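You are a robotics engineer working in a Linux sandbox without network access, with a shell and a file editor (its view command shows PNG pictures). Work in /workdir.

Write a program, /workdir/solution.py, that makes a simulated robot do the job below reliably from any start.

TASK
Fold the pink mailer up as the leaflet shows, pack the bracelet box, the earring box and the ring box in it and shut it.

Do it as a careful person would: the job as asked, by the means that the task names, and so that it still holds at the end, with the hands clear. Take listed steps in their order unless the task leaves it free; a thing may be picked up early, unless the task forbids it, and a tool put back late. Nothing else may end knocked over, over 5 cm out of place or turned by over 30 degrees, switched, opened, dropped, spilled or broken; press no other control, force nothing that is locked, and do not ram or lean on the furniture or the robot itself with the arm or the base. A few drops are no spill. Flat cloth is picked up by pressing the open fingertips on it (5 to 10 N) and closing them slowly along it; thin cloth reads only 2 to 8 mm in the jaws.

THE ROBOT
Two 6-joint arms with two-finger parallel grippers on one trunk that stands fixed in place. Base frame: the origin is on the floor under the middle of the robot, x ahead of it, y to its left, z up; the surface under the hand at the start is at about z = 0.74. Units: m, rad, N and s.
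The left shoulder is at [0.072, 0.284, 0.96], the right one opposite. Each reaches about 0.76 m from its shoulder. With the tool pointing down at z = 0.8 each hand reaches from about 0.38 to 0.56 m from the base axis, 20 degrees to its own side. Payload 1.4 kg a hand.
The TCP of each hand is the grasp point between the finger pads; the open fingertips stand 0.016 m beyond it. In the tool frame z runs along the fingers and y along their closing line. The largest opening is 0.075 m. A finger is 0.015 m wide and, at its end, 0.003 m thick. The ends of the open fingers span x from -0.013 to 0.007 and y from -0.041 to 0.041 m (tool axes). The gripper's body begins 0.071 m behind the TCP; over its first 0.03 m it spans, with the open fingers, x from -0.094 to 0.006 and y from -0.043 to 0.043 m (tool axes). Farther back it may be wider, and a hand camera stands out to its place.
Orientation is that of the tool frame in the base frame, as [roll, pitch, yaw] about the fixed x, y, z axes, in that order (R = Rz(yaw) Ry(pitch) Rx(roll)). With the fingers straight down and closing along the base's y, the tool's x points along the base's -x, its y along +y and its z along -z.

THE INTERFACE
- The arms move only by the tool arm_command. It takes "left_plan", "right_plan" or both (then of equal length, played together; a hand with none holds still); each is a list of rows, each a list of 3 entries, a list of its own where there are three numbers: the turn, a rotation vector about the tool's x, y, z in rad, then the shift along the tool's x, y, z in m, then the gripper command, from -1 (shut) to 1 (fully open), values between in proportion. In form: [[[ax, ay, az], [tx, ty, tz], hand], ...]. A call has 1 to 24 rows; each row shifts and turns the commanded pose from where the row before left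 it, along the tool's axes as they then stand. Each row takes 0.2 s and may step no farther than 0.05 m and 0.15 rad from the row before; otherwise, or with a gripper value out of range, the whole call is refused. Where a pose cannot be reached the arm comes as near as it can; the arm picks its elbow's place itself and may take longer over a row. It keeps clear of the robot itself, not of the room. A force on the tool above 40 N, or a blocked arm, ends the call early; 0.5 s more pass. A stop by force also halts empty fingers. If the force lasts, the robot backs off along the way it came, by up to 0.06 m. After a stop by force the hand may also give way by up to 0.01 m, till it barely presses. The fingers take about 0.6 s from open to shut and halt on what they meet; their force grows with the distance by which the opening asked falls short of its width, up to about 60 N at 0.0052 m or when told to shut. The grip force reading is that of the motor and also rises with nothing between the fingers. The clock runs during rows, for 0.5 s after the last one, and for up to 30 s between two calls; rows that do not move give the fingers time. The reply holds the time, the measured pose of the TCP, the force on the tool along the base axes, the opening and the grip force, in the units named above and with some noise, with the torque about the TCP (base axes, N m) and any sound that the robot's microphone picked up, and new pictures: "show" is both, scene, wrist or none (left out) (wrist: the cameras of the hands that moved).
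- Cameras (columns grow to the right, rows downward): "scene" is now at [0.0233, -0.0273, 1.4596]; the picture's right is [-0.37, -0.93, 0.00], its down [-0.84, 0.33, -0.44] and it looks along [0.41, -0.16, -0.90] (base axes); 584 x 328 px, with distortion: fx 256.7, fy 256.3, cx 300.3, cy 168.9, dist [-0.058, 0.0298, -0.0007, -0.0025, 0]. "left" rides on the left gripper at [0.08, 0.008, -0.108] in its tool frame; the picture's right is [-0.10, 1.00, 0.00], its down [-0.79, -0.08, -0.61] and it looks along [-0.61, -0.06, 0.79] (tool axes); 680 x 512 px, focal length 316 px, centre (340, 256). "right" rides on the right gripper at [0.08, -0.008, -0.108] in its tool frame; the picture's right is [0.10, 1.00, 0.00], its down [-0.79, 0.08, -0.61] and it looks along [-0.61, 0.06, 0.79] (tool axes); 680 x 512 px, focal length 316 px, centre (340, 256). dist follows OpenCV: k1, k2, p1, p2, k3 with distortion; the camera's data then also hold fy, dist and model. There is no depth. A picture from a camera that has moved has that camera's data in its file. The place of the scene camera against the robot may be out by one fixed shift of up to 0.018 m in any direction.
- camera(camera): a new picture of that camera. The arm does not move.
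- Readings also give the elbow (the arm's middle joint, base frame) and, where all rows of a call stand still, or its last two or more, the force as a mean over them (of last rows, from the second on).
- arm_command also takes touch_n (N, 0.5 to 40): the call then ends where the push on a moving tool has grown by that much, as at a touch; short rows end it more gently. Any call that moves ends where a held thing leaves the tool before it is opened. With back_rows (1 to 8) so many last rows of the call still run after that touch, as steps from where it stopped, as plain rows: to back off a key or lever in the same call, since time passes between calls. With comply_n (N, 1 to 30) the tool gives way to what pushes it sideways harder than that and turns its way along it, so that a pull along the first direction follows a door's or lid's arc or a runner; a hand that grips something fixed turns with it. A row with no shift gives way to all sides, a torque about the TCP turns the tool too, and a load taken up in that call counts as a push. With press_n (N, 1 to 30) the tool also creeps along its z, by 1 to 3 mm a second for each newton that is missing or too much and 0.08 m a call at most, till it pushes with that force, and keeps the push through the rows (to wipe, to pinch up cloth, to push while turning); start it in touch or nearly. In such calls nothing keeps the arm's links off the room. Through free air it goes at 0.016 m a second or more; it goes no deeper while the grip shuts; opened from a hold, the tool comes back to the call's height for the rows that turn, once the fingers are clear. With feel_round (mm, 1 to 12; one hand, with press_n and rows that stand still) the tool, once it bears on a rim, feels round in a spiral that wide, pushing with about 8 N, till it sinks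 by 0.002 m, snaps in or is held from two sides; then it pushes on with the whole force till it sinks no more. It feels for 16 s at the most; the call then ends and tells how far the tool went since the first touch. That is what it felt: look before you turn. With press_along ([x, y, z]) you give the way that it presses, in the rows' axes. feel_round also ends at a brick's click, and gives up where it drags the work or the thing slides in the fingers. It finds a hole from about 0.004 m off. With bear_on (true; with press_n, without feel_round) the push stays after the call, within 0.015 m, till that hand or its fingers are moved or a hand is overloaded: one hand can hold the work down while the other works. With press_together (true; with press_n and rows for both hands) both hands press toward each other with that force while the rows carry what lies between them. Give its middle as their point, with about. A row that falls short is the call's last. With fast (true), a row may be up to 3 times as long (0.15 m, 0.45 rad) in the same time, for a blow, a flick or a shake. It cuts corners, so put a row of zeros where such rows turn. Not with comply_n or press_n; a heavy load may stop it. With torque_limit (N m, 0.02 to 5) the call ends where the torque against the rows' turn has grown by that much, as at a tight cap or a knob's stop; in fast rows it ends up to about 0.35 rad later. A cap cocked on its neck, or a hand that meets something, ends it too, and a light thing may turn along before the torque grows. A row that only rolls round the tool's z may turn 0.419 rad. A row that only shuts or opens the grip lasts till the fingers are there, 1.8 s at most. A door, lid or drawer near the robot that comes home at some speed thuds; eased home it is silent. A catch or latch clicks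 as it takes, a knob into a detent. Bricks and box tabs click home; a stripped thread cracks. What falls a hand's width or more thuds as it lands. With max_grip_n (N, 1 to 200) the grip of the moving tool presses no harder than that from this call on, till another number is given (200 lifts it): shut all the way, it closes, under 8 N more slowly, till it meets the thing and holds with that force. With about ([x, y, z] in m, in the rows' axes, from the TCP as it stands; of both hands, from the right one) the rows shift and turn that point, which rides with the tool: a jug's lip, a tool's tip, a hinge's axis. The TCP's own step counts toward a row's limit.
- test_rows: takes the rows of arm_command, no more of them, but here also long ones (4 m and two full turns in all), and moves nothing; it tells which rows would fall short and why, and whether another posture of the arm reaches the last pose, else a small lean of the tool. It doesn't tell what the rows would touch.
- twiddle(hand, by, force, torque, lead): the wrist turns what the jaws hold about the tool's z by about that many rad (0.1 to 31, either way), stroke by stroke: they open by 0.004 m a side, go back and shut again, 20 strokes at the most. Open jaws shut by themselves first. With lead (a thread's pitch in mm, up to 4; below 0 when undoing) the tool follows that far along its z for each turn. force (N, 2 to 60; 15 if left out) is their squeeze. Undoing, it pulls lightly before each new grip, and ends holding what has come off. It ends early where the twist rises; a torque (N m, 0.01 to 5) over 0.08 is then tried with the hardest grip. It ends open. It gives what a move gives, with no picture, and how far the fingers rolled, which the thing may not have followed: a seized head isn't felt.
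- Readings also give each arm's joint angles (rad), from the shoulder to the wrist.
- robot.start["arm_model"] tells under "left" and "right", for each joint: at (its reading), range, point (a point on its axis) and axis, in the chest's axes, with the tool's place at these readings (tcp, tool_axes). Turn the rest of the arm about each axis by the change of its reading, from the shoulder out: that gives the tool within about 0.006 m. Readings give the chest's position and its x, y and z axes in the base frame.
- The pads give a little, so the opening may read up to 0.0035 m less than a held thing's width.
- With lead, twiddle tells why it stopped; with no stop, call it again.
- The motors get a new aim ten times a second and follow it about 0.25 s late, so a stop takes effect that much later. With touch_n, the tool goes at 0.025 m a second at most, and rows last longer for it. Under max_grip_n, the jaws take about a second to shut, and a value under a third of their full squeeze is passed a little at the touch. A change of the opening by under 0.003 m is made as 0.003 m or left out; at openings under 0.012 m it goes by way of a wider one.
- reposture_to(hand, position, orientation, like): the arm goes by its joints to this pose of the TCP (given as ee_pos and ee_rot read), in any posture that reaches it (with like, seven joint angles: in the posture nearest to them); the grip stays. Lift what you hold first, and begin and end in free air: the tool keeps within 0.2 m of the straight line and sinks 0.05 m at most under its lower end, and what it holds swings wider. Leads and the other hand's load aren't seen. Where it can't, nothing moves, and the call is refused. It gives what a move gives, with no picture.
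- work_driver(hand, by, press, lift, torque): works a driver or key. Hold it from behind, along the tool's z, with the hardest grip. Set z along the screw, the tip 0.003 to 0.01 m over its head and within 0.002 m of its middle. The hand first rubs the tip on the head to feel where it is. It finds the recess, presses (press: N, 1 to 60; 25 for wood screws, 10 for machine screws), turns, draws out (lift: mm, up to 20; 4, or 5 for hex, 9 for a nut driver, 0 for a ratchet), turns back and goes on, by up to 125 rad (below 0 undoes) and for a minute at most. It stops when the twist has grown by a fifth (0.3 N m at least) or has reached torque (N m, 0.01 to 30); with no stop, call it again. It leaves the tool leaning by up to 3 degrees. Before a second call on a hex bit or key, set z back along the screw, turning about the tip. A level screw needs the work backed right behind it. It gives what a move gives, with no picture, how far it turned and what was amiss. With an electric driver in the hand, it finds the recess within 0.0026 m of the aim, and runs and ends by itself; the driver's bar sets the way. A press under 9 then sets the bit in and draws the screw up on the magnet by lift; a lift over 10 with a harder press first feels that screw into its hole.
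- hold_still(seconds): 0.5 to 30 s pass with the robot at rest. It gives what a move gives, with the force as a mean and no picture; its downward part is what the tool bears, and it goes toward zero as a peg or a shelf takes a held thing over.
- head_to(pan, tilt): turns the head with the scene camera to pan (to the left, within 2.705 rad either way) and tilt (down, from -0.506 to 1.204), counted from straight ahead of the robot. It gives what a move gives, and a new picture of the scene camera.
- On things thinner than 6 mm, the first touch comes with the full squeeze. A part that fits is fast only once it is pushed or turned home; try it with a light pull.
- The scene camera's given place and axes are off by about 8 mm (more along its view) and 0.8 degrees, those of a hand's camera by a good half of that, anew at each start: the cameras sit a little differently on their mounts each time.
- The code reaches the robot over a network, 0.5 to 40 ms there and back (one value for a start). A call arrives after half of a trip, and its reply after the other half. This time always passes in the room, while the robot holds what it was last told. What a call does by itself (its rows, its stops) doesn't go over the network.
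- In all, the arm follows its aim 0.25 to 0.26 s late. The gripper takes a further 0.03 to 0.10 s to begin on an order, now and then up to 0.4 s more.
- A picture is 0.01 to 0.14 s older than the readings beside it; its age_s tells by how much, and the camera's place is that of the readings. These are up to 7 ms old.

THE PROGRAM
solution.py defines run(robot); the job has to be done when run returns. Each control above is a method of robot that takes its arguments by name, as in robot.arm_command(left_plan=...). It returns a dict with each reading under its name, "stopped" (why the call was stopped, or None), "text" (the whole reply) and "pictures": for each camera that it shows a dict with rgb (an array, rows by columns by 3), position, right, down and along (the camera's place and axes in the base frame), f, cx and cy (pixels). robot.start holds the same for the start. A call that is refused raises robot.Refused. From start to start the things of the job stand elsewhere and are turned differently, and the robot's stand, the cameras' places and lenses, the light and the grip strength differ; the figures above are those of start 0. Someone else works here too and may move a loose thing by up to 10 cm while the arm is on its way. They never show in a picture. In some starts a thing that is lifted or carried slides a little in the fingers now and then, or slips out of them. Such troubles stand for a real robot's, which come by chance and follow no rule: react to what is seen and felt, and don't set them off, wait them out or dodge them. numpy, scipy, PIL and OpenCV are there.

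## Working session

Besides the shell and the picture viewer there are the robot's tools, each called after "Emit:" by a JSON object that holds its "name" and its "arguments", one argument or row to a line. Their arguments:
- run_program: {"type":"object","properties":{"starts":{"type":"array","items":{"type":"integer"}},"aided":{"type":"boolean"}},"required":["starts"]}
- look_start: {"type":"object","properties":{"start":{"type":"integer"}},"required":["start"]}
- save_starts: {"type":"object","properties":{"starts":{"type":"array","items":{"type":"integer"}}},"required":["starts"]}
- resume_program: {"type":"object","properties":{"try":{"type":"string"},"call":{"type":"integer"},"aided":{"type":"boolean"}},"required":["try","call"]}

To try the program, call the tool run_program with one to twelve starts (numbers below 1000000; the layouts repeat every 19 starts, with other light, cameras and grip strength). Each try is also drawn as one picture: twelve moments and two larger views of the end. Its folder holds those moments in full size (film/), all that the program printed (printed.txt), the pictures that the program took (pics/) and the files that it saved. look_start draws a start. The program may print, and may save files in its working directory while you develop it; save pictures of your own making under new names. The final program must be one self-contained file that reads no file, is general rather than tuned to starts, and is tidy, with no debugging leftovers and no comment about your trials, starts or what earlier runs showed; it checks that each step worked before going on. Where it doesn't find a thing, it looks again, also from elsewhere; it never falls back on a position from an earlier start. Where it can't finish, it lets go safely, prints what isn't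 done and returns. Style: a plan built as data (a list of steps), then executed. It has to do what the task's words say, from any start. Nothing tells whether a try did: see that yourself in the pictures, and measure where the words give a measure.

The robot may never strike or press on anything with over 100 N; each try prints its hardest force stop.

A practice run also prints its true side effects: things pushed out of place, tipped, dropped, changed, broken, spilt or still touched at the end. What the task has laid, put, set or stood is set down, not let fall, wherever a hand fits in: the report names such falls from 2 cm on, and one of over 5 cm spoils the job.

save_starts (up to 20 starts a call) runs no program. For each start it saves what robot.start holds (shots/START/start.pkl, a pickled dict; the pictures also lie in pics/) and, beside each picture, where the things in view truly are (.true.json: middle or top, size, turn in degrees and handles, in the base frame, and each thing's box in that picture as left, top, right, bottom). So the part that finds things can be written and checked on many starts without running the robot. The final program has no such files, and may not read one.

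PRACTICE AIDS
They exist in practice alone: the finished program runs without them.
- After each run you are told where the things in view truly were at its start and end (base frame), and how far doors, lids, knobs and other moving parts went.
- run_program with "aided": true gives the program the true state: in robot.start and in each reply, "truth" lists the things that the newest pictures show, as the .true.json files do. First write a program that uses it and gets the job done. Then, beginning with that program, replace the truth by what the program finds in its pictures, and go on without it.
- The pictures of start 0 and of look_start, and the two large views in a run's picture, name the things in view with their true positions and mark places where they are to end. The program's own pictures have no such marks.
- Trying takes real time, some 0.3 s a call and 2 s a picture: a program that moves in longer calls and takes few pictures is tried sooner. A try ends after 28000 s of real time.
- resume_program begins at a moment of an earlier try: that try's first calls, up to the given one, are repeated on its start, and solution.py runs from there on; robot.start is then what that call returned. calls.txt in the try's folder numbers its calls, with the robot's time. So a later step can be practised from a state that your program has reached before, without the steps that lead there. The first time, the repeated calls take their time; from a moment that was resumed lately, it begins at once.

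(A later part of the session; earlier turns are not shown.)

Emit:
{"name": "run_program", "arguments": {
  "starts": [76,78,79,81,86,88,90,92,77,93,94,87]
}}

```text
start 76: the program ran to its end; ended at 970 s after 340 calls; force stops 0; side effects: none; picture: runs/080_start76/film.png
truly, at the start (base frame, m): pink mailer middle [0.29, -0.159, 0.741], turned -109.0 degrees; bracelet box middle [0.378, -0.45, 0.749], turned 19.0 degrees; pink mailer inside top [0.294, -0.16, 0.743], turned -109.0 degrees; earring box middle [0.254, -0.432, 0.749], turned -87.0 degrees; ring box middle [0.336, 0.18, 0.75], turned -69.0 degrees; pink mailer left front ear middle [0.248, -0.022, 0.741], turned to -0.0 degrees (shut 90.0, open 0.0); pink mailer left wall top middle [0.343, -0.01, 0.741], turned to 0.0 degrees (shut 90.0, open 0.0); pink mailer left outer wall middle [0.331, -0.042, 0.741], turned to -0.0 degrees (shut 90.0, open 0.0); pink mailer left inner wall middle [0.354, 0.021, 0.741], turned to 0.0 degrees (shut 90.0, open 0.0); pink mailer right wall top middle [0.238, -0.308, 0.741], turned to 0.0 degrees (shut 90.0, open 0.0); pink mailer right outer wall middle [0.25, -0.276, 0.741], turned to -0.0 degrees (shut 90.0, open 0.0); pink mailer right inner wall middle [0.227, -0.34, 0.741], turned to 0.0 degrees (shut 90.0, open 0.0); pink mailer front wall middle [0.209, -0.131, 0.741], turned to 0.0 degrees (shut 90.0, open 0.0); pink mailer left back ear middle [0.409, -0.079, 0.741], turned to 0.0 degrees (shut 90.0, open 0.0); pink mailer right back ear middle [0.333, -0.296, 0.741], turned to 0.0 degrees (shut 90.0, open 0.0); pink mailer right front ear middle [0.172, -0.239, 0.741], turned to -0.0 degrees (shut 90.0, open 0.0)
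truly, at the end (base frame, m): pink mailer right wall top middle [0.369, -0.115, 0.802], turned to 90.7 degrees (shut 90.0, open 0.0); pink mailer left wall top middle [0.36, 0.065, 0.803], turned to 86.8 degrees (shut 90.0, open 0.0); pink mailer right outer wall middle [0.369, -0.118, 0.772], turned to 89.5 degrees (shut 90.0, open 0.0); pink mailer right lid wing middle [0.369, -0.106, 0.778], turned to 90.9 degrees (shut 90.0, open 0.0); pink mailer right inner wall middle [0.368, -0.111, 0.772], turned to 88.6 degrees (shut 90.0, open 0.0); pink mailer left outer wall middle [0.36, 0.069, 0.772], turned to 89.6 degrees (shut 90.0, open 0.0); pink mailer left lid wing middle [0.362, 0.058, 0.778], turned to 89.0 degrees (shut 90.0, open 0.0); pink mailer left inner wall middle [0.36, 0.062, 0.773], turned to 92.5 degrees (shut 90.0, open 0.0); pink mailer lid middle [0.365, -0.025, 0.8], turned to 91.5 degrees (shut 90.0, open 0.0); pink mailer front wall middle [0.308, -0.027, 0.772], turned to 89.3 degrees (shut 90.0, open 0.0); pink mailer tuck flap middle [0.311, -0.027, 0.771], turned to 88.1 degrees (shut 90.0, open 0.0); pink mailer back wall middle [0.42, -0.022, 0.772], turned to 90.9 degrees (shut 90.0, open 0.0); mailer leaflet middle [0.763, -0.192, 0.873], turned -73.0 degrees
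truly, parts that move: pink mailer left front ear turns from 90 (shut) to 0 (open) degrees: -0 at the start, -7.2 to 143.8 on the way, 89.5 at the end; pink mailer left wall top turns from 90 (shut) to 0 (open) degrees: 0 at the start, -1.2 to 97.6 on the way, 86.8 at the end; pink mailer left outer wall turns from 90 (shut) to 0 (open) degrees: -0 at the start, -0.2 to 90.4 on the way, 89.6 at the end; pink mailer left inner wall turns from 90 (shut) to 0 (open) degrees: 0 at the start, -0.1 to 111.3 on the way, 92.5 at the end; pink mailer right wall top turns from 90 (shut) to 0 (open) degrees: 0 at the start, -1.2 to 93.1 on the way, 90.7 at the end; pink mailer right outer wall turns from 90 (shut) to 0 (open) degrees: -0 at the start, -0.2 to 90.7 on the way, 89.5 at the end; pink mailer right inner wall turns from 90 (shut) to 0 (open) degrees: 0 at the start, 0 to 134 on the way, 88.6 at the end; pink mailer front wall turns from 90 (shut) to 0 (open) degrees: 0 at the start, 0 to 138.4 on the way, 89.3 at the end
The mailer is folded, packed and shut.

start 78: the program ran to its end; ended at 1086 s after 395 calls; force stops 0; side effects: none; picture: runs/080_start78/film.png
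truly, at the start (base frame, m): pink mailer middle [0.464, 0.028, 0.741], turned -63.0 degrees; bracelet box middle [0.521, -0.294, 0.749], turned 113.0 degrees; pink mailer inside top [0.467, 0.03, 0.743], turned -63.0 degrees; earring box middle [0.384, -0.232, 0.749], turned -103.0 degrees; ring box middle [0.468, 0.364, 0.75], turned -105.0 degrees; pink mailer left front ear middle [0.335, 0.091, 0.741], turned to -0.0 degrees (shut 90.0, open 0.0); pink mailer left outer wall middle [0.407, 0.139, 0.741], turned to -0.0 degrees (shut 90.0, open 0.0); pink mailer left wall top middle [0.392, 0.169, 0.741], turned to 0.0 degrees (shut 90.0, open 0.0); pink mailer left inner wall middle [0.376, 0.198, 0.741], turned to 0.0 degrees (shut 90.0, open 0.0); pink mailer front wall middle [0.386, -0.011, 0.741], turned to 0.0 degrees (shut 90.0, open 0.0); pink mailer left back ear middle [0.487, 0.169, 0.741], turned to 0.0 degrees (shut 90.0, open 0.0); pink mailer back wall middle [0.541, 0.068, 0.741], turned to -0.0 degrees (shut 90.0, open 0.0); pink mailer right front ear middle [0.44, -0.113, 0.741], turned to -0.0 degrees (shut 90.0, open 0.0); pink mailer left lid wing middle [0.57, 0.2, 0.741], turned to 0.0 degrees (shut 90.0, open 0.0); pink mailer right outer wall middle [0.52, -0.082, 0.741], turned to -0.0 degrees (shut 90.0, open 0.0); pink mailer lid middle [0.617, 0.107, 0.741], turned to -0.0 degrees (shut 90.0, open 0.0)
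truly, at the end (base frame, m): pink mailer right wall top middle [0.364, -0.118, 0.803], turned to 85.1 degrees (shut 90.0, open 0.0); pink mailer left wall top middle [0.359, 0.062, 0.803], turned to 87.5 degrees (shut 90.0, open 0.0); pink mailer right outer wall middle [0.364, -0.122, 0.772], turned to 89.6 degrees (shut 90.0, open 0.0); pink mailer right inner wall middle [0.364, -0.115, 0.773], turned to 94.2 degrees (shut 90.0, open 0.0); pink mailer right lid wing middle [0.364, -0.11, 0.778], turned to 90.6 degrees (shut 90.0, open 0.0); pink mailer left outer wall middle [0.359, 0.065, 0.772], turned to 89.5 degrees (shut 90.0, open 0.0); pink mailer left lid wing middle [0.36, 0.054, 0.778], turned to 89.0 degrees (shut 90.0, open 0.0); pink mailer left inner wall middle [0.359, 0.058, 0.773], turned to 91.8 degrees (shut 90.0, open 0.0); pink mailer lid middle [0.362, -0.028, 0.8], turned to 91.5 degrees (shut 90.0, open 0.0); pink mailer front wall middle [0.305, -0.03, 0.772], turned to 89.3 degrees (shut 90.0, open 0.0); pink mailer tuck flap middle [0.308, -0.03, 0.771], turned to 88.1 degrees (shut 90.0, open 0.0); pink mailer back wall middle [0.417, -0.027, 0.772], turned to 90.9 degrees (shut 90.0, open 0.0); polishing cloth middle [0.668, -0.475, 0.758], its own corners [[0.576, -0.42, 0.751], [0.574, -0.488, 0.747], [0.745, -0.509, 0.741], [0.76, -0.409, 0.742]], 27% lying open
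truly, parts that move: pink mailer left front ear turns from 90 (shut) to 0 (open) degrees: -0 at the start, -2.7 to 143.8 on the way, 89.5 at the end; pink mailer left outer wall turns from 90 (shut) to 0 (open) degrees: -0 at the start, -0.1 to 90.5 on the way, 89.5 at the end; pink mailer left wall top turns from 90 (shut) to 0 (open) degrees: 0 at the start, -1.5 to 88.7 on the way, 87.5 at the end; pink mailer left inner wall turns from 90 (shut) to 0 (open) degrees: 0 at the start, 0 to 134.7 on the way, 91.8 at the end; pink mailer front wall turns from 90 (shut) to 0 (open) degrees: 0 at the start, 0 to 135.9 on the way, 89.3 at the end; pink mailer left back ear turns from 90 (shut) to 0 (open) degrees: 0 at the start, -2.9 to 142.8 on the way, 89.5 at the end; pink mailer back wall turns from 90 (shut) to 0 (open) degrees: -0 at the start, -0.4 to 136 on the way, 90.9 at the end; pink mailer right front ear turns from 90 (shut) to 0 (open) degrees: -0 at the start, -2.7 to 144.1 on the way, 89.5 at the end
The mailer is folded, packed and shut.

start 79: the program ran to its end; ended at 1060 s after 375 calls; force stops 0; side effects: none; picture: runs/080_start79/film.png
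truly, at the start (base frame, m): pink mailer middle [0.363, -0.055, 0.741], turned -67.0 degrees; bracelet box middle [0.516, -0.304, 0.749], turned 65.0 degrees; pink mailer inside top [0.366, -0.053, 0.743], turned -67.0 degrees; earring box middle [0.393, -0.338, 0.749], turned -114.0 degrees; ring box middle [0.468, 0.261, 0.75], turned -91.0 degrees; pink mailer left front ear middle [0.239, 0.017, 0.741], turned to -0.0 degrees (shut 90.0, open 0.0); pink mailer left outer wall middle [0.314, 0.059, 0.741], turned to -0.0 degrees (shut 90.0, open 0.0); pink mailer left wall top middle [0.301, 0.09, 0.741], turned to 0.0 degrees (shut 90.0, open 0.0); pink mailer left inner wall middle [0.287, 0.121, 0.741], turned to 0.0 degrees (shut 90.0, open 0.0); pink mailer left back ear middle [0.396, 0.084, 0.741], turned to 0.0 degrees (shut 90.0, open 0.0); pink mailer front wall middle [0.283, -0.089, 0.741], turned to 0.0 degrees (shut 90.0, open 0.0); pink mailer back wall middle [0.443, -0.021, 0.741], turned to -0.0 degrees (shut 90.0, open 0.0); pink mailer left lid wing middle [0.481, 0.109, 0.741], turned to 0.0 degrees (shut 90.0, open 0.0); pink mailer right front ear middle [0.329, -0.194, 0.741], turned to -0.0 degrees (shut 90.0, open 0.0); pink mailer lid middle [0.521, 0.013, 0.741], turned to -0.0 degrees (shut 90.0, open 0.0); pink mailer right outer wall middle [0.412, -0.169, 0.741], turned to -0.0 degrees (shut 90.0, open 0.0)
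truly, at the end (base frame, m): pink mailer right wall top middle [0.345, -0.116, 0.802], turned to 91.2 degrees (shut 90.0, open 0.0); pink mailer left wall top middle [0.344, 0.065, 0.803], turned to 86.4 degrees (shut 90.0, open 0.0); pink mailer right outer wall middle [0.345, -0.119, 0.772], turned to 89.5 degrees (shut 90.0, open 0.0); pink mailer right lid wing middle [0.346, -0.107, 0.778], turned to 91.0 degrees (shut 90.0, open 0.0); pink mailer right inner wall middle [0.345, -0.112, 0.772], turned to 88.2 degrees (shut 90.0, open 0.0); pink mailer left outer wall middle [0.344, 0.068, 0.772], turned to 89.6 degrees (shut 90.0, open 0.0); pink mailer left lid wing middle [0.345, 0.057, 0.778], turned to 89.0 degrees (shut 90.0, open 0.0); pink mailer left inner wall middle [0.344, 0.061, 0.773], turned to 93.0 degrees (shut 90.0, open 0.0); pink mailer lid middle [0.345, -0.026, 0.8], turned to 91.5 degrees (shut 90.0, open 0.0); pink mailer front wall middle [0.288, -0.026, 0.772], turned to 89.3 degrees (shut 90.0, open 0.0); pink mailer tuck flap middle [0.291, -0.026, 0.771], turned to 88.1 degrees (shut 90.0, open 0.0); pink mailer back wall middle [0.401, -0.025, 0.772], turned to 90.9 degrees (shut 90.0, open 0.0)
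truly, parts that move: pink mailer left front ear turns from 90 (shut) to 0 (open) degrees: -0 at the start, -10.1 to 143.3 on the way, 89.5 at the end; pink mailer left outer wall turns from 90 (shut) to 0 (open) degrees: -0 at the start, -0.2 to 90.5 on the way, 89.6 at the end; pink mailer left wall top turns from 90 (shut) to 0 (open) degrees: 0 at the start, -0.1 to 86.7 on the way, 86.4 at the end; pink mailer left inner wall turns from 90 (shut) to 0 (open) degrees: 0 at the start, -0.1 to 124.6 on the way, 93 at the end; pink mailer left back ear turns from 90 (shut) to 0 (open) degrees: 0 at the start, -1.8 to 142.1 on the way, 89.5 at the end; pink mailer front wall turns from 90 (shut) to 0 (open) degrees: 0 at the start, 0 to 139.8 on the way, 89.3 at the end; pink mailer back wall turns from 90 (shut) to 0 (open) degrees: -0 at the start, -0.2 to 135.3 on the way, 90.9 at the end; pink mailer left lid wing turns from 90 (shut) to 0 (open) degrees: 0 at the start, -1.4 to 109.8 on the way, 89 at the end
Trying to lift an edge to pull by: the mailer is not where it was
The mailer is folded, packed and shut.

start 81: the program ran to its end; ended at 907 s after 315 calls; force stops 0; side effects: none; picture: runs/080_start81/film.png
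truly, at the start (base frame, m): pink mailer middle [0.308, -0.196, 0.741], turned -74.0 degrees; bracelet box middle [0.381, -0.471, 0.749], turned 53.0 degrees; pink mailer inside top [0.312, -0.195, 0.743], turned -74.0 degrees; earring box middle [0.257, -0.435, 0.749], turned -73.0 degrees; ring box middle [0.346, 0.205, 0.75], turned -99.0 degrees; pink mailer left wall top middle [0.266, -0.044, 0.741], turned to 0.0 degrees (shut 90.0, open 0.0); pink mailer left inner wall middle [0.257, -0.012, 0.741], turned to 0.0 degrees (shut 90.0, open 0.0); pink mailer left outer wall middle [0.275, -0.076, 0.741], turned to -0.0 degrees (shut 90.0, open 0.0); pink mailer left back ear middle [0.36, -0.062, 0.741], turned to 0.0 degrees (shut 90.0, open 0.0); pink mailer left front ear middle [0.195, -0.108, 0.741], turned to -0.0 degrees (shut 90.0, open 0.0); pink mailer right inner wall middle [0.36, -0.38, 0.741], turned to 0.0 degrees (shut 90.0, open 0.0); pink mailer right wall top middle [0.351, -0.348, 0.741], turned to 0.0 degrees (shut 90.0, open 0.0); pink mailer left lid wing middle [0.447, -0.048, 0.741], turned to 0.0 degrees (shut 90.0, open 0.0); pink mailer back wall middle [0.392, -0.172, 0.741], turned to -0.0 degrees (shut 90.0, open 0.0); pink mailer right front ear middle [0.257, -0.329, 0.741], turned to -0.0 degrees (shut 90.0, open 0.0); pink mailer front wall middle [0.225, -0.219, 0.741], turned to 0.0 degrees (shut 90.0, open 0.0)
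truly, at the end (base frame, m): pink mailer right wall top middle [0.349, -0.11, 0.803], turned to 86.1 degrees (shut 90.0, open 0.0); pink mailer left wall top middle [0.355, 0.07, 0.803], turned to 88.1 degrees (shut 90.0, open 0.0); pink mailer right outer wall middle [0.349, -0.114, 0.772], turned to 89.6 degrees (shut 90.0, open 0.0); pink mailer right lid wing middle [0.35, -0.102, 0.778], turned to 89.3 degrees (shut 90.0, open 0.0); pink mailer right inner wall middle [0.349, -0.107, 0.773], turned to 93.2 degrees (shut 90.0, open 0.0); pink mailer left outer wall middle [0.355, 0.073, 0.772], turned to 89.5 degrees (shut 90.0, open 0.0); pink mailer left lid wing middle [0.355, 0.062, 0.778], turned to 89.0 degrees (shut 90.0, open 0.0); pink mailer left inner wall middle [0.354, 0.066, 0.773], turned to 91.2 degrees (shut 90.0, open 0.0); pink mailer lid middle [0.352, -0.02, 0.8], turned to 91.5 degrees (shut 90.0, open 0.0); pink mailer tuck flap middle [0.298, -0.018, 0.771], turned to 88.1 degrees (shut 90.0, open 0.0); pink mailer front wall middle [0.295, -0.018, 0.772], turned to 89.3 degrees (shut 90.0, open 0.0); pink mailer back wall middle [0.408, -0.022, 0.772], turned to 90.9 degrees (shut 90.0, open 0.0); mailer leaflet middle [0.746, -0.188, 0.873], turned -78.0 degrees
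truly, parts that move: pink mailer left wall top turns from 90 (shut) to 0 (open) degrees: 0 at the start, -0.3 to 92.9 on the way, 88.1 at the end; pink mailer left inner wall turns from 90 (shut) to 0 (open) degrees: 0 at the start, 0 to 109.6 on the way, 91.2 at the end; pink mailer left outer wall turns from 90 (shut) to 0 (open) degrees: -0 at the start, -0.2 to 90.4 on the way, 89.5 at the end; pink mailer left back ear turns from 90 (shut) to 0 (open) degrees: 0 at the start, -4.5 to 141.7 on the way, 89.5 at the end; pink mailer left front ear turns from 90 (shut) to 0 (open) degrees: -0 at the start, -4.6 to 143.4 on the way, 89.5 at the end; pink mailer right inner wall turns from 90 (shut) to 0 (open) degrees: 0 at the start, 0 to 123.5 on the way, 93.2 at the end; pink mailer right wall top turns from 90 (shut) to 0 (open) degrees: 0 at the start, -0.7 to 88.5 on the way, 86.1 at the end; pink mailer left lid wing turns from 90 (shut) to 0 (open) degrees: 0 at the start, -1.5 to 112.1 on the way, 89 at the end
The mailer is folded, packed and shut.

start 86: the program ran to its end; ended at 952 s after 330 calls; force stops 0; side effects: none; picture: runs/080_start86/film.png
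truly, at the start (base frame, m): pink mailer middle [0.395, -0.13, 0.741], turned -68.0 degrees; bracelet box middle [0.472, -0.428, 0.749], turned -79.0 degrees; pink mailer inside top [0.399, -0.129, 0.743], turned -68.0 degrees; earring box middle [0.329, -0.388, 0.749], turned -93.0 degrees; ring box middle [0.381, 0.245, 0.75], turned -109.0 degrees; pink mailer left front ear middle [0.273, -0.055, 0.741], turned to -0.0 degrees (shut 90.0, open 0.0); pink mailer right front ear middle [0.358, -0.269, 0.741], turned to -0.0 degrees (shut 90.0, open 0.0); pink mailer left wall top middle [0.336, 0.016, 0.741], turned to 0.0 degrees (shut 90.0, open 0.0); pink mailer left outer wall middle [0.349, -0.015, 0.741], turned to -0.0 degrees (shut 90.0, open 0.0); pink mailer left inner wall middle [0.324, 0.047, 0.741], turned to 0.0 degrees (shut 90.0, open 0.0); pink mailer front wall middle [0.314, -0.162, 0.741], turned to 0.0 degrees (shut 90.0, open 0.0); pink mailer right outer wall middle [0.441, -0.245, 0.741], turned to -0.0 degrees (shut 90.0, open 0.0); pink mailer right wall top middle [0.454, -0.277, 0.741], turned to 0.0 degrees (shut 90.0, open 0.0); pink mailer left back ear middle [0.432, 0.008, 0.741], turned to 0.0 degrees (shut 90.0, open 0.0); pink mailer right inner wall middle [0.466, -0.308, 0.741], turned to 0.0 degrees (shut 90.0, open 0.0); pink mailer back wall middle [0.476, -0.098, 0.741], turned to -0.0 degrees (shut 90.0, open 0.0)
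truly, at the end (base frame, m): pink mailer right wall top middle [0.367, -0.113, 0.803], turned to 87.8 degrees (shut 90.0, open 0.0); pink mailer left wall top middle [0.367, 0.068, 0.803], turned to 84.3 degrees (shut 90.0, open 0.0); pink mailer right outer wall middle [0.367, -0.116, 0.772], turned to 89.5 degrees (shut 90.0, open 0.0); pink mailer left outer wall middle [0.367, 0.071, 0.772], turned to 89.6 degrees (shut 90.0, open 0.0); pink mailer right lid wing middle [0.368, -0.105, 0.778], turned to 89.0 degrees (shut 90.0, open 0.0); pink mailer right inner wall middle [0.367, -0.109, 0.773], turned to 91.5 degrees (shut 90.0, open 0.0); pink mailer left lid wing middle [0.368, 0.06, 0.778], turned to 89.0 degrees (shut 90.0, open 0.0); pink mailer left inner wall middle [0.367, 0.064, 0.773], turned to 95.0 degrees (shut 90.0, open 0.0); pink mailer lid middle [0.368, -0.023, 0.8], turned to 91.5 degrees (shut 90.0, open 0.0); pink mailer front wall middle [0.31, -0.023, 0.772], turned to 89.3 degrees (shut 90.0, open 0.0); pink mailer tuck flap middle [0.313, -0.023, 0.771], turned to 88.1 degrees (shut 90.0, open 0.0); pink mailer back wall middle [0.423, -0.022, 0.772], turned to 90.9 degrees (shut 90.0, open 0.0)
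truly, parts that move: pink mailer left front ear turns from 90 (shut) to 0 (open) degrees: -0 at the start, -7.3 to 143.6 on the way, 89.5 at the end; pink mailer right front ear turns from 90 (shut) to 0 (open) degrees: -0 at the start, -7.3 to 143.5 on the way, 89.5 at the end; pink mailer left wall top turns from 90 (shut) to 0 (open) degrees: 0 at the start, -0.1 to 90.9 on the way, 84.3 at the end; pink mailer left outer wall turns from 90 (shut) to 0 (open) degrees: -0 at the start, -0.2 to 90.4 on the way, 89.6 at the end; pink mailer left inner wall turns from 90 (shut) to 0 (open) degrees: 0 at the start, -0.1 to 106.9 on the way, 95 at the end; pink mailer front wall turns from 90 (shut) to 0 (open) degrees: 0 at the start, 0 to 138.4 on the way, 89.3 at the end; pink mailer right outer wall turns from 90 (shut) to 0 (open) degrees: -0 at the start, -0.2 to 92.2 on the way, 89.5 at the end; pink mailer right wall top turns from 90 (shut) to 0 (open) degrees: 0 at the start, -0.8 to 93 on the way, 87.8 at the end
The mailer is folded, packed and shut.

start 88: the program ran to its end; ended at 1036 s after 370 calls; force stops 0; side effects: none; picture: runs/080_start88/film.png
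truly, at the start (base frame, m): pink mailer middle [0.42, -0.023, 0.741], turned -75.0 degrees; bracelet box middle [0.478, -0.339, 0.749], turned -152.0 degrees; pink mailer inside top [0.424, -0.022, 0.743], turned -75.0 degrees; earring box middle [0.365, -0.321, 0.749], turned -114.0 degrees; ring box middle [0.447, 0.278, 0.75], turned -86.0 degrees; pink mailer left front ear middle [0.308, 0.065, 0.741], turned to -0.0 degrees (shut 90.0, open 0.0); pink mailer left outer wall middle [0.388, 0.096, 0.741], turned to -0.0 degrees (shut 90.0, open 0.0); pink mailer left wall top middle [0.379, 0.129, 0.741], turned to 0.0 degrees (shut 90.0, open 0.0); pink mailer right front ear middle [0.368, -0.157, 0.741], turned to -0.0 degrees (shut 90.0, open 0.0); pink mailer left inner wall middle [0.37, 0.161, 0.741], turned to 0.0 degrees (shut 90.0, open 0.0); pink mailer front wall middle [0.337, -0.046, 0.741], turned to 0.0 degrees (shut 90.0, open 0.0); pink mailer right wall top middle [0.462, -0.176, 0.741], turned to 0.0 degrees (shut 90.0, open 0.0); pink mailer right inner wall middle [0.47, -0.208, 0.741], turned to 0.0 degrees (shut 90.0, open 0.0); pink mailer left back ear middle [0.473, 0.11, 0.741], turned to 0.0 degrees (shut 90.0, open 0.0); pink mailer right outer wall middle [0.453, -0.143, 0.741], turned to -0.0 degrees (shut 90.0, open 0.0); pink mailer back wall middle [0.504, -0.001, 0.741], turned to -0.0 degrees (shut 90.0, open 0.0)
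truly, at the end (base frame, m): pink mailer right wall top middle [0.366, -0.117, 0.803], turned to 79.2 degrees (shut 90.0, open 0.0); pink mailer left wall top middle [0.366, 0.063, 0.803], turned to 84.8 degrees (shut 90.0, open 0.0); pink mailer right outer wall middle [0.366, -0.12, 0.772], turned to 89.6 degrees (shut 90.0, open 0.0); pink mailer left outer wall middle [0.366, 0.067, 0.772], turned to 89.6 degrees (shut 90.0, open 0.0); pink mailer right inner wall middle [0.366, -0.113, 0.774], turned to 100.0 degrees (shut 90.0, open 0.0); pink mailer right lid wing middle [0.367, -0.109, 0.778], turned to 90.4 degrees (shut 90.0, open 0.0); pink mailer left lid wing middle [0.367, 0.055, 0.778], turned to 89.0 degrees (shut 90.0, open 0.0); pink mailer left inner wall middle [0.366, 0.059, 0.773], turned to 94.5 degrees (shut 90.0, open 0.0); pink mailer lid middle [0.367, -0.027, 0.8], turned to 91.5 degrees (shut 90.0, open 0.0); pink mailer tuck flap middle [0.312, -0.027, 0.771], turned to 88.1 degrees (shut 90.0, open 0.0); pink mailer front wall middle [0.309, -0.027, 0.772], turned to 89.3 degrees (shut 90.0, open 0.0); pink mailer back wall middle [0.422, -0.027, 0.772], turned to 90.9 degrees (shut 90.0, open 0.0); polishing cloth middle [0.668, -0.525, 0.758], its own corners [[0.576, -0.47, 0.751], [0.574, -0.538, 0.747], [0.745, -0.559, 0.741], [0.76, -0.459, 0.742]], 27% lying open
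truly, parts that move: pink mailer left front ear turns from 90 (shut) to 0 (open) degrees: -0 at the start, -4.8 to 143.9 on the way, 89.5 at the end; pink mailer left outer wall turns from 90 (shut) to 0 (open) degrees: -0 at the start, -0.2 to 90.4 on the way, 89.6 at the end; pink mailer left wall top turns from 90 (shut) to 0 (open) degrees: 0 at the start, -0.9 to 89.6 on the way, 84.8 at the end; pink mailer right front ear turns from 90 (shut) to 0 (open) degrees: -0 at the start, -4.8 to 143.8 on the way, 89.5 at the end; pink mailer left inner wall turns from 90 (shut) to 0 (open) degrees: 0 at the start, -0.1 to 108.5 on the way, 94.5 at the end; pink mailer front wall turns from 90 (shut) to 0 (open) degrees: 0 at the start, 0 to 137.1 on the way, 89.3 at the end; pink mailer right wall top turns from 90 (shut) to 0 (open) degrees: 0 at the start, -1.3 to 82.5 on the way, 79.2 at the end; pink mailer right inner wall turns from 90 (shut) to 0 (open) degrees: 0 at the start, 0 to 131.4 on the way, 100 at the end
Trying to pack the bracelet box: the bracelet box is not where it was
The mailer is folded, packed and shut.

start 90: the program ran to its end; ended at 948 s after 331 calls; force stops 0; side effects: none; picture: runs/080_start90/film.png
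truly, at the start (base frame, m): pink mailer middle [0.262, -0.155, 0.741], turned -84.0 degrees; bracelet box middle [0.371, -0.434, 0.749], turned -117.0 degrees; pink mailer inside top [0.266, -0.154, 0.743], turned -84.0 degrees; earring box middle [0.283, -0.439, 0.749], turned -79.0 degrees; ring box middle [0.369, 0.206, 0.75], turned -74.0 degrees; pink mailer left outer wall middle [0.249, -0.032, 0.741], turned to -0.0 degrees (shut 90.0, open 0.0); pink mailer left wall top middle [0.246, 0.002, 0.741], turned to 0.0 degrees (shut 90.0, open 0.0); pink mailer right inner wall middle [0.282, -0.345, 0.741], turned to 0.0 degrees (shut 90.0, open 0.0); pink mailer left back ear middle [0.335, -0.032, 0.741], turned to 0.0 degrees (shut 90.0, open 0.0); pink mailer left inner wall middle [0.242, 0.035, 0.741], turned to 0.0 degrees (shut 90.0, open 0.0); pink mailer right wall top middle [0.278, -0.312, 0.741], turned to 0.0 degrees (shut 90.0, open 0.0); pink mailer left front ear middle [0.165, -0.049, 0.741], turned to -0.0 degrees (shut 90.0, open 0.0); pink mailer right outer wall middle [0.275, -0.278, 0.741], turned to -0.0 degrees (shut 90.0, open 0.0); pink mailer right back ear middle [0.359, -0.26, 0.741], turned to 0.0 degrees (shut 90.0, open 0.0); pink mailer back wall middle [0.349, -0.146, 0.741], turned to -0.0 degrees (shut 90.0, open 0.0); pink mailer left lid wing middle [0.423, -0.033, 0.741], turned to 0.0 degrees (shut 90.0, open 0.0)
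truly, at the end (base frame, m): pink mailer right wall top middle [0.354, -0.117, 0.803], turned to 85.7 degrees (shut 90.0, open 0.0); pink mailer left wall top middle [0.353, 0.063, 0.803], turned to 85.4 degrees (shut 90.0, open 0.0); pink mailer right outer wall middle [0.354, -0.121, 0.772], turned to 89.6 degrees (shut 90.0, open 0.0); pink mailer right inner wall middle [0.354, -0.114, 0.773], turned to 93.7 degrees (shut 90.0, open 0.0); pink mailer right lid wing middle [0.355, -0.109, 0.778], turned to 91.1 degrees (shut 90.0, open 0.0); pink mailer left outer wall middle [0.353, 0.066, 0.772], turned to 89.6 degrees (shut 90.0, open 0.0); pink mailer left lid wing middle [0.354, 0.055, 0.778], turned to 89.0 degrees (shut 90.0, open 0.0); pink mailer left inner wall middle [0.353, 0.059, 0.773], turned to 93.9 degrees (shut 90.0, open 0.0); pink mailer lid middle [0.354, -0.027, 0.8], turned to 91.5 degrees (shut 90.0, open 0.0); pink mailer front wall middle [0.297, -0.027, 0.772], turned to 89.3 degrees (shut 90.0, open 0.0); pink mailer tuck flap middle [0.3, -0.027, 0.771], turned to 88.1 degrees (shut 90.0, open 0.0); pink mailer back wall middle [0.409, -0.027, 0.772], turned to 90.9 degrees (shut 90.0, open 0.0); mailer leaflet middle [0.739, -0.056, 0.873], turned -72.0 degrees
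truly, parts that move: pink mailer left outer wall turns from 90 (shut) to 0 (open) degrees: -0 at the start, -0.2 to 90.4 on the way, 89.6 at the end; pink mailer left wall top turns from 90 (shut) to 0 (open) degrees: 0 at the start, -0.1 to 90.6 on the way, 85.4 at the end; pink mailer right inner wall turns from 90 (shut) to 0 (open) degrees: 0 at the start, 0 to 123.4 on the way, 93.7 at the end; pink mailer left back ear turns from 90 (shut) to 0 (open) degrees: 0 at the start, -4.5 to 143 on the way, 89.5 at the end; pink mailer left inner wall turns from 90 (shut) to 0 (open) degrees: 0 at the start, 0 to 110.3 on the way, 93.9 at the end; pink mailer right wall top turns from 90 (shut) to 0 (open) degrees: 0 at the start, -1.2 to 88 on the way, 85.7 at the end; pink mailer left front ear turns from 90 (shut) to 0 (open) degrees: -0 at the start, -6.9 to 143.5 on the way, 89.5 at the end; pink mailer right outer wall turns from 90 (shut) to 0 (open) degrees: -0 at the start, -0.1 to 92.4 on the way, 89.6 at the end
The mailer is folded, packed and shut.

start 92: the program ran to its end; ended at 925 s after 323 calls; force stops 0; side effects: none; picture: runs/080_start92/film.png
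truly, at the start (base frame, m): pink mailer middle [0.258, -0.134, 0.741], turned -76.0 degrees; bracelet box middle [0.372, -0.459, 0.749], turned -59.0 degrees; pink mailer inside top [0.262, -0.133, 0.743], turned -76.0 degrees; earring box middle [0.288, -0.442, 0.749], turned -82.0 degrees; ring box middle [0.331, 0.2, 0.75], turned -93.0 degrees; pink mailer left outer wall middle [0.229, -0.014, 0.741], turned to -0.0 degrees (shut 90.0, open 0.0); pink mailer left back ear middle [0.314, -0.002, 0.741], turned to 0.0 degrees (shut 90.0, open 0.0); pink mailer left wall top middle [0.221, 0.019, 0.741], turned to 0.0 degrees (shut 90.0, open 0.0); pink mailer right inner wall middle [0.304, -0.32, 0.741], turned to 0.0 degrees (shut 90.0, open 0.0); pink mailer left inner wall middle [0.213, 0.051, 0.741], turned to 0.0 degrees (shut 90.0, open 0.0); pink mailer right wall top middle [0.296, -0.288, 0.741], turned to 0.0 degrees (shut 90.0, open 0.0); pink mailer back wall middle [0.343, -0.113, 0.741], turned to -0.0 degrees (shut 90.0, open 0.0); pink mailer left lid wing middle [0.401, 0.009, 0.741], turned to 0.0 degrees (shut 90.0, open 0.0); pink mailer right outer wall middle [0.288, -0.255, 0.741], turned to -0.0 degrees (shut 90.0, open 0.0); pink mailer right back ear middle [0.369, -0.225, 0.741], turned to 0.0 degrees (shut 90.0, open 0.0); pink mailer front wall middle [0.174, -0.155, 0.741], turned to 0.0 degrees (shut 90.0, open 0.0)
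truly, at the end (base frame, m): pink mailer right wall top middle [0.363, -0.11, 0.803], turned to 87.3 degrees (shut 90.0, open 0.0); pink mailer left wall top middle [0.364, 0.071, 0.803], turned to 83.5 degrees (shut 90.0, open 0.0); pink mailer right outer wall middle [0.363, -0.113, 0.772], turned to 89.5 degrees (shut 90.0, open 0.0); pink mailer left outer wall middle [0.364, 0.074, 0.772], turned to 89.6 degrees (shut 90.0, open 0.0); pink mailer right inner wall middle [0.363, -0.106, 0.773], turned to 92.0 degrees (shut 90.0, open 0.0); pink mailer right lid wing middle [0.364, -0.101, 0.778], turned to 91.0 degrees (shut 90.0, open 0.0); pink mailer left lid wing middle [0.365, 0.063, 0.778], turned to 89.0 degrees (shut 90.0, open 0.0); pink mailer left inner wall middle [0.364, 0.067, 0.773], turned to 95.8 degrees (shut 90.0, open 0.0); pink mailer lid middle [0.365, -0.02, 0.8], turned to 91.5 degrees (shut 90.0, open 0.0); pink mailer front wall middle [0.307, -0.019, 0.772], turned to 89.3 degrees (shut 90.0, open 0.0); pink mailer tuck flap middle [0.31, -0.019, 0.771], turned to 88.1 degrees (shut 90.0, open 0.0); pink mailer back wall middle [0.42, -0.02, 0.772], turned to 90.9 degrees (shut 90.0, open 0.0)
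truly, parts that move: pink mailer left outer wall turns from 90 (shut) to 0 (open) degrees: -0 at the start, -0.2 to 90.4 on the way, 89.6 at the end; pink mailer left back ear turns from 90 (shut) to 0 (open) degrees: 0 at the start, -4.1 to 143.7 on the way, 89.5 at the end; pink mailer left wall top turns from 90 (shut) to 0 (open) degrees: 0 at the start, -0.9 to 95.5 on the way, 83.5 at the end; pink mailer right inner wall turns from 90 (shut) to 0 (open) degrees: 0 at the start, 0 to 132 on the way, 92 at the end; pink mailer left inner wall turns from 90 (shut) to 0 (open) degrees: 0 at the start, -0.1 to 110.5 on the way, 95.8 at the end; pink mailer right wall top turns from 90 (shut) to 0 (open) degrees: 0 at the start, -0.9 to 91 on the way, 87.3 at the end; pink mailer back wall turns from 90 (shut) to 0 (open) degrees: -0 at the start, -0.2 to 136.8 on the way, 90.9 at the end; pink mailer left lid wing turns from 90 (shut) to 0 (open) degrees: 0 at the start, -1.5 to 109.8 on the way, 89 at the end
The mailer is folded, packed and shut.

start 77: the program ran to its end; ended at 976 s after 347 calls; force stops 0; side effects: none; picture: runs/080_start77/film.png
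truly, at the start (base frame, m): pink mailer middle [0.341, -0.065, 0.741], turned -111.0 degrees; bracelet box middle [0.416, -0.369, 0.749], turned -91.0 degrees; pink mailer inside top [0.345, -0.066, 0.743], turned -111.0 degrees; earring box middle [0.335, -0.333, 0.749], turned -118.0 degrees; ring box middle [0.391, 0.274, 0.75], turned -70.0 degrees; pink mailer left front ear middle [0.301, 0.073, 0.741], turned to -0.0 degrees (shut 90.0, open 0.0); pink mailer front wall middle [0.26, -0.034, 0.741], turned to 0.0 degrees (shut 90.0, open 0.0); pink mailer left outer wall middle [0.384, 0.051, 0.741], turned to -0.0 degrees (shut 90.0, open 0.0); pink mailer left wall top middle [0.396, 0.083, 0.741], turned to 0.0 degrees (shut 90.0, open 0.0); pink mailer right inner wall middle [0.274, -0.244, 0.741], turned to 0.0 degrees (shut 90.0, open 0.0); pink mailer right back ear middle [0.381, -0.202, 0.741], turned to 0.0 degrees (shut 90.0, open 0.0); pink mailer right wall top middle [0.285, -0.212, 0.741], turned to 0.0 degrees (shut 90.0, open 0.0); pink mailer left inner wall middle [0.408, 0.114, 0.741], turned to 0.0 degrees (shut 90.0, open 0.0); pink mailer right lid wing middle [0.466, -0.223, 0.741], turned to 0.0 degrees (shut 90.0, open 0.0); pink mailer right outer wall middle [0.297, -0.181, 0.741], turned to -0.0 degrees (shut 90.0, open 0.0); pink mailer right front ear middle [0.22, -0.142, 0.741], turned to -0.0 degrees (shut 90.0, open 0.0)
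truly, at the end (base frame, m): pink mailer right wall top middle [0.377, -0.112, 0.802], turned to 91.4 degrees (shut 90.0, open 0.0); pink mailer left wall top middle [0.373, 0.069, 0.803], turned to 82.9 degrees (shut 90.0, open 0.0); pink mailer right outer wall middle [0.377, -0.115, 0.772], turned to 89.6 degrees (shut 90.0, open 0.0); pink mailer left outer wall middle [0.373, 0.072, 0.772], turned to 89.6 degrees (shut 90.0, open 0.0); pink mailer right lid wing middle [0.378, -0.103, 0.778], turned to 91.2 degrees (shut 90.0, open 0.0); pink mailer right inner wall middle [0.377, -0.108, 0.772], turned to 88.0 degrees (shut 90.0, open 0.0); pink mailer left inner wall middle [0.373, 0.065, 0.773], turned to 96.4 degrees (shut 90.0, open 0.0); pink mailer left lid wing middle [0.374, 0.061, 0.778], turned to 89.0 degrees (shut 90.0, open 0.0); pink mailer lid middle [0.376, -0.021, 0.8], turned to 91.4 degrees (shut 90.0, open 0.0); pink mailer front wall middle [0.318, -0.023, 0.772], turned to 89.3 degrees (shut 90.0, open 0.0); pink mailer tuck flap middle [0.321, -0.023, 0.771], turned to 88.1 degrees (shut 90.0, open 0.0); pink mailer back wall middle [0.431, -0.02, 0.772], turned to 91.0 degrees (shut 90.0, open 0.0); polishing cloth middle [0.618, -0.525, 0.758], its own corners [[0.526, -0.47, 0.751], [0.524, -0.538, 0.747], [0.695, -0.559, 0.741], [0.71, -0.459, 0.742]], 27% lying open
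truly, parts that move: pink mailer left front ear turns from 90 (shut) to 0 (open) degrees: -0 at the start, -4.6 to 144.1 on the way, 89.5 at the end; pink mailer front wall turns from 90 (shut) to 0 (open) degrees: 0 at the start, 0 to 137.1 on the way, 89.3 at the end; pink mailer left outer wall turns from 90 (shut) to 0 (open) degrees: -0 at the start, -0.2 to 90.4 on the way, 89.6 at the end; pink mailer left wall top turns from 90 (shut) to 0 (open) degrees: 0 at the start, -1 to 89 on the way, 82.9 at the end; pink mailer right inner wall turns from 90 (shut) to 0 (open) degrees: 0 at the start, 0 to 123.3 on the way, 88 at the end; pink mailer right back ear turns from 90 (shut) to 0 (open) degrees: 0 at the start, -1.4 to 139.3 on the way, 89.5 at the end; pink mailer right wall top turns from 90 (shut) to 0 (open) degrees: 0 at the start, -1 to 94.9 on the way, 91.4 at the end; pink mailer left inner wall turns from 90 (shut) to 0 (open) degrees: 0 at the start, 0 to 111 on the way, 96.4 at the end
The mailer is folded, packed and shut.

start 93: the program ran to its end; ended at 1114 s after 410 calls; force stops 0; side effects: none; picture: runs/080_start93/film.png
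truly, at the start (base frame, m): pink mailer middle [0.325, 0.025, 0.741], turned -125.0 degrees; bracelet box middle [0.382, -0.281, 0.749], turned -103.0 degrees; pink mailer inside top [0.328, 0.022, 0.743], turned -125.0 degrees; earring box middle [0.256, -0.302, 0.749], turned -55.0 degrees; ring box middle [0.347, 0.302, 0.75], turned -71.0 degrees; pink mailer left front ear middle [0.321, 0.168, 0.741], turned to -0.0 degrees (shut 90.0, open 0.0); pink mailer front wall middle [0.254, 0.075, 0.741], turned to 0.0 degrees (shut 90.0, open 0.0); pink mailer left outer wall middle [0.396, 0.126, 0.741], turned to -0.0 degrees (shut 90.0, open 0.0); pink mailer left wall top middle [0.416, 0.154, 0.741], turned to 0.0 degrees (shut 90.0, open 0.0); pink mailer left inner wall middle [0.435, 0.181, 0.741], turned to 0.0 degrees (shut 90.0, open 0.0); pink mailer right lid wing middle [0.406, -0.161, 0.741], turned to 0.0 degrees (shut 90.0, open 0.0); pink mailer right back ear middle [0.328, -0.119, 0.741], turned to 0.0 degrees (shut 90.0, open 0.0); pink mailer left back ear middle [0.461, 0.069, 0.741], turned to 0.0 degrees (shut 90.0, open 0.0); pink mailer back wall middle [0.396, -0.026, 0.741], turned to -0.0 degrees (shut 90.0, open 0.0); pink mailer right inner wall middle [0.214, -0.131, 0.741], turned to 0.0 degrees (shut 90.0, open 0.0); pink mailer right wall top middle [0.233, -0.104, 0.741], turned to 0.0 degrees (shut 90.0, open 0.0)
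truly, at the end (base frame, m): pink mailer right wall top middle [0.368, -0.106, 0.803], turned to 90.2 degrees (shut 90.0, open 0.0); pink mailer left wall top middle [0.37, 0.075, 0.803], turned to 86.4 degrees (shut 90.0, open 0.0); pink mailer right outer wall middle [0.368, -0.109, 0.772], turned to 89.5 degrees (shut 90.0, open 0.0); pink mailer left outer wall middle [0.37, 0.078, 0.772], turned to 89.6 degrees (shut 90.0, open 0.0); pink mailer right inner wall middle [0.368, -0.102, 0.772], turned to 89.1 degrees (shut 90.0, open 0.0); pink mailer right lid wing middle [0.369, -0.096, 0.778], turned to 93.6 degrees (shut 90.0, open 0.0); pink mailer left lid wing middle [0.371, 0.067, 0.778], turned to 89.0 degrees (shut 90.0, open 0.0); pink mailer left inner wall middle [0.37, 0.071, 0.773], turned to 93.0 degrees (shut 90.0, open 0.0); pink mailer lid middle [0.369, -0.015, 0.8], turned to 91.5 degrees (shut 90.0, open 0.0); pink mailer front wall middle [0.312, -0.015, 0.772], turned to 89.3 degrees (shut 90.0, open 0.0); pink mailer tuck flap middle [0.315, -0.015, 0.771], turned to 88.1 degrees (shut 90.0, open 0.0); pink mailer back wall middle [0.425, -0.016, 0.772], turned to 90.9 degrees (shut 90.0, open 0.0); polishing cloth middle [0.568, -0.475, 0.758], its own corners [[0.476, -0.42, 0.751], [0.474, -0.488, 0.747], [0.645, -0.509, 0.741], [0.66, -0.409, 0.742]], 27% lying open; mailer leaflet middle [0.777, 0.111, 0.873], turned -75.0 degrees
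truly, parts that move: pink mailer left front ear turns from 90 (shut) to 0 (open) degrees: -0 at the start, -6.1 to 144 on the way, 89.5 at the end; pink mailer front wall turns from 90 (shut) to 0 (open) degrees: 0 at the start, 0 to 137.8 on the way, 89.3 at the end; pink mailer left outer wall turns from 90 (shut) to 0 (open) degrees: -0 at the start, -0.2 to 90.5 on the way, 89.6 at the end; pink mailer left wall top turns from 90 (shut) to 0 (open) degrees: 0 at the start, -1.6 to 87.3 on the way, 86.4 at the end; pink mailer left inner wall turns from 90 (shut) to 0 (open) degrees: 0 at the start, -0.2 to 134.6 on the way, 93 at the end; pink mailer right lid wing turns from 90 (shut) to 0 (open) degrees: 0 at the start, 0 to 157.5 on the way, 93.6 at the end; pink mailer right back ear turns from 90 (shut) to 0 (open) degrees: 0 at the start, -1.9 to 140.7 on the way, 89.5 at the end; pink mailer left back ear turns from 90 (shut) to 0 (open) degrees: 0 at the start, -1.9 to 141.1 on the way, 89.5 at the end
The mailer is folded, packed and shut.

start 94: the program ran to its end; ended at 978 s after 342 calls; force stops 0; side effects: none; picture: runs/080_start94/film.png
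truly, at the start (base frame, m): pink mailer middle [0.38, -0.184, 0.741], turned -123.0 degrees; bracelet box middle [0.513, -0.459, 0.749], turned -175.0 degrees; pink mailer inside top [0.384, -0.186, 0.743], turned -123.0 degrees; earring box middle [0.368, -0.421, 0.749], turned -77.0 degrees; ring box middle [0.467, 0.189, 0.75], turned -67.0 degrees; pink mailer left front ear middle [0.37, -0.041, 0.741], turned to -0.0 degrees (shut 90.0, open 0.0); pink mailer front wall middle [0.307, -0.137, 0.741], turned to 0.0 degrees (shut 90.0, open 0.0); pink mailer right inner wall middle [0.278, -0.345, 0.741], turned to 0.0 degrees (shut 90.0, open 0.0); pink mailer left outer wall middle [0.447, -0.079, 0.741], turned to -0.0 degrees (shut 90.0, open 0.0); pink mailer right wall top middle [0.296, -0.317, 0.741], turned to 0.0 degrees (shut 90.0, open 0.0); pink mailer left wall top middle [0.465, -0.051, 0.741], turned to 0.0 degrees (shut 90.0, open 0.0); pink mailer right outer wall middle [0.314, -0.288, 0.741], turned to -0.0 degrees (shut 90.0, open 0.0); pink mailer right front ear middle [0.246, -0.235, 0.741], turned to -0.0 degrees (shut 90.0, open 0.0); pink mailer right back ear middle [0.391, -0.327, 0.741], turned to 0.0 degrees (shut 90.0, open 0.0); pink mailer left inner wall middle [0.483, -0.022, 0.741], turned to 0.0 degrees (shut 90.0, open 0.0); pink mailer right lid wing middle [0.47, -0.365, 0.741], turned to 0.0 degrees (shut 90.0, open 0.0)
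truly, at the end (base frame, m): pink mailer right wall top middle [0.37, -0.117, 0.803], turned to 88.1 degrees (shut 90.0, open 0.0); pink mailer left wall top middle [0.362, 0.064, 0.803], turned to 83.6 degrees (shut 90.0, open 0.0); pink mailer right outer wall middle [0.37, -0.12, 0.772], turned to 89.5 degrees (shut 90.0, open 0.0); pink mailer right lid wing middle [0.37, -0.108, 0.778], turned to 90.8 degrees (shut 90.0, open 0.0); pink mailer right inner wall middle [0.369, -0.113, 0.773], turned to 91.2 degrees (shut 90.0, open 0.0); pink mailer left outer wall middle [0.362, 0.067, 0.772], turned to 89.6 degrees (shut 90.0, open 0.0); pink mailer left lid wing middle [0.363, 0.056, 0.778], turned to 89.0 degrees (shut 90.0, open 0.0); pink mailer left inner wall middle [0.362, 0.06, 0.773], turned to 95.7 degrees (shut 90.0, open 0.0); pink mailer lid middle [0.366, -0.026, 0.8], turned to 91.5 degrees (shut 90.0, open 0.0); pink mailer front wall middle [0.309, -0.029, 0.772], turned to 89.4 degrees (shut 90.0, open 0.0); pink mailer tuck flap middle [0.312, -0.029, 0.771], turned to 88.1 degrees (shut 90.0, open 0.0); pink mailer back wall middle [0.422, -0.024, 0.772], turned to 90.9 degrees (shut 90.0, open 0.0)
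truly, parts that move: pink mailer left front ear turns from 90 (shut) to 0 (open) degrees: -0 at the start, -10.5 to 143.8 on the way, 89.5 at the end; pink mailer front wall turns from 90 (shut) to 0 (open) degrees: 0 at the start, -0.1 to 140 on the way, 89.4 at the end; pink mailer right inner wall turns from 90 (shut) to 0 (open) degrees: 0 at the start, 0 to 134.4 on the way, 91.2 at the end; pink mailer left outer wall turns from 90 (shut) to 0 (open) degrees: -0 at the start, -0.2 to 90.4 on the way, 89.6 at the end; pink mailer right wall top turns from 90 (shut) to 0 (open) degrees: 0 at the start, -1.5 to 91.9 on the way, 88.1 at the end; pink mailer left wall top turns from 90 (shut) to 0 (open) degrees: 0 at the start, -0.7 to 90.9 on the way, 83.6 at the end; pink mailer right outer wall turns from 90 (shut) to 0 (open) degrees: -0 at the start, -0.2 to 90.5 on the way, 89.5 at the end; pink mailer right front ear turns from 90 (shut) to 0 (open) degrees: -0 at the start, -10.5 to 143.9 on the way, 89.5 at the end
The mailer is folded, packed and shut.

start 87: the program ran to its end; ended at 978 s after 351 calls; force stops 0; side effects: none; picture: runs/080_start87/film.png
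truly, at the start (base frame, m): pink mailer middle [0.45, 0.103, 0.741], turned -93.0 degrees; bracelet box middle [0.471, -0.278, 0.749], turned 41.0 degrees; pink mailer inside top [0.454, 0.103, 0.743], turned -93.0 degrees; earring box middle [0.374, -0.245, 0.749], turned -113.0 degrees; ring box middle [0.45, 0.364, 0.75], turned -84.0 degrees; pink mailer left front ear middle [0.37, 0.222, 0.741], turned to -0.0 degrees (shut 90.0, open 0.0); pink mailer front wall middle [0.364, 0.107, 0.741], turned to 0.0 degrees (shut 90.0, open 0.0); pink mailer left outer wall middle [0.456, 0.227, 0.741], turned to -0.0 degrees (shut 90.0, open 0.0); pink mailer left wall top middle [0.458, 0.261, 0.741], turned to 0.0 degrees (shut 90.0, open 0.0); pink mailer left inner wall middle [0.46, 0.294, 0.741], turned to 0.0 degrees (shut 90.0, open 0.0); pink mailer left back ear middle [0.542, 0.214, 0.741], turned to 0.0 degrees (shut 90.0, open 0.0); pink mailer right front ear middle [0.359, -0.008, 0.741], turned to -0.0 degrees (shut 90.0, open 0.0); pink mailer back wall middle [0.537, 0.099, 0.741], turned to -0.0 degrees (shut 90.0, open 0.0); pink mailer right outer wall middle [0.444, -0.021, 0.741], turned to -0.0 degrees (shut 90.0, open 0.0); pink mailer right inner wall middle [0.441, -0.088, 0.741], turned to 0.0 degrees (shut 90.0, open 0.0); pink mailer right wall top middle [0.443, -0.055, 0.741], turned to 0.0 degrees (shut 90.0, open 0.0)
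truly, at the end (base frame, m): pink mailer right wall top middle [0.355, -0.113, 0.803], turned to 81.4 degrees (shut 90.0, open 0.0); pink mailer left wall top middle [0.353, 0.067, 0.803], turned to 88.0 degrees (shut 90.0, open 0.0); pink mailer right outer wall middle [0.355, -0.117, 0.772], turned to 89.6 degrees (shut 90.0, open 0.0); pink mailer left outer wall middle [0.353, 0.07, 0.772], turned to 89.5 degrees (shut 90.0, open 0.0); pink mailer right inner wall middle [0.355, -0.109, 0.774], turned to 97.9 degrees (shut 90.0, open 0.0); pink mailer right lid wing middle [0.356, -0.105, 0.778], turned to 89.8 degrees (shut 90.0, open 0.0); pink mailer left lid wing middle [0.354, 0.059, 0.778], turned to 89.0 degrees (shut 90.0, open 0.0); pink mailer left inner wall middle [0.354, 0.063, 0.773], turned to 91.3 degrees (shut 90.0, open 0.0); pink mailer lid middle [0.355, -0.023, 0.8], turned to 91.5 degrees (shut 90.0, open 0.0); pink mailer front wall middle [0.297, -0.024, 0.772], turned to 89.3 degrees (shut 90.0, open 0.0); pink mailer tuck flap middle [0.3, -0.023, 0.771], turned to 88.1 degrees (shut 90.0, open 0.0); pink mailer back wall middle [0.41, -0.023, 0.772], turned to 90.9 degrees (shut 90.0, open 0.0); polishing cloth middle [0.668, -0.425, 0.758], its own corners [[0.576, -0.37, 0.751], [0.574, -0.438, 0.747], [0.745, -0.459, 0.741], [0.76, -0.359, 0.742]], 27% lying open
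truly, parts that move: pink mailer left front ear turns from 90 (shut) to 0 (open) degrees: -0 at the start, -6.6 to 144 on the way, 89.5 at the end; pink mailer front wall turns from 90 (shut) to 0 (open) degrees: 0 at the start, 0 to 138.1 on the way, 89.3 at the end; pink mailer left outer wall turns from 90 (shut) to 0 (open) degrees: -0 at the start, -0.2 to 90.4 on the way, 89.5 at the end; pink mailer left wall top turns from 90 (shut) to 0 (open) degrees: 0 at the start, -0.3 to 89.6 on the way, 88 at the end; pink mailer left inner wall turns from 90 (shut) to 0 (open) degrees: 0 at the start, 0 to 111.5 on the way, 91.3 at the end; pink mailer left back ear turns from 90 (shut) to 0 (open) degrees: 0 at the start, -2 to 142.5 on the way, 89.5 at the end; pink mailer right front ear turns from 90 (shut) to 0 (open) degrees: -0 at the start, -6.6 to 144.4 on the way, 89.5 at the end; pink mailer back wall turns from 90 (shut) to 0 (open) degrees: -0 at the start, -0.2 to 135.5 on the way, 90.9 at the end
The mailer is folded, packed and shut.
```

```bash
cd /workdir; cat > /tmp/chk.py <<'E'
import sys,glob,cv2,numpy as np,os
ims=[]
for d in sorted(glob.glob('/workdir/runs/'+sys.argv[1]+'*')):
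    F=sorted(glob.glob(d+'/pics/*_scene.png'));row=[]
    for f in (F[-2],F[-1]):
        im=cv2.imread(f)[85:235,235:385];row.append(cv2.resize(im,None,fx=1.4,fy=1.4,interpolation=cv2.INTER_CUBIC))
    im=np.hstack(row);cv2.putText(im,d.split('start')[1],(4,16),0,.55,(0,255,255),2);ims.append(im)
while len(ims)%3: ims.append(0*ims[0])
cv2.imwrite('/tmp/a.png',np.vstack([np.hstack(ims[i:i+3]) for i in range(0,len(ims),3)]))
E
python3 /tmp/chk.py 080
```

```text
(no output)
```

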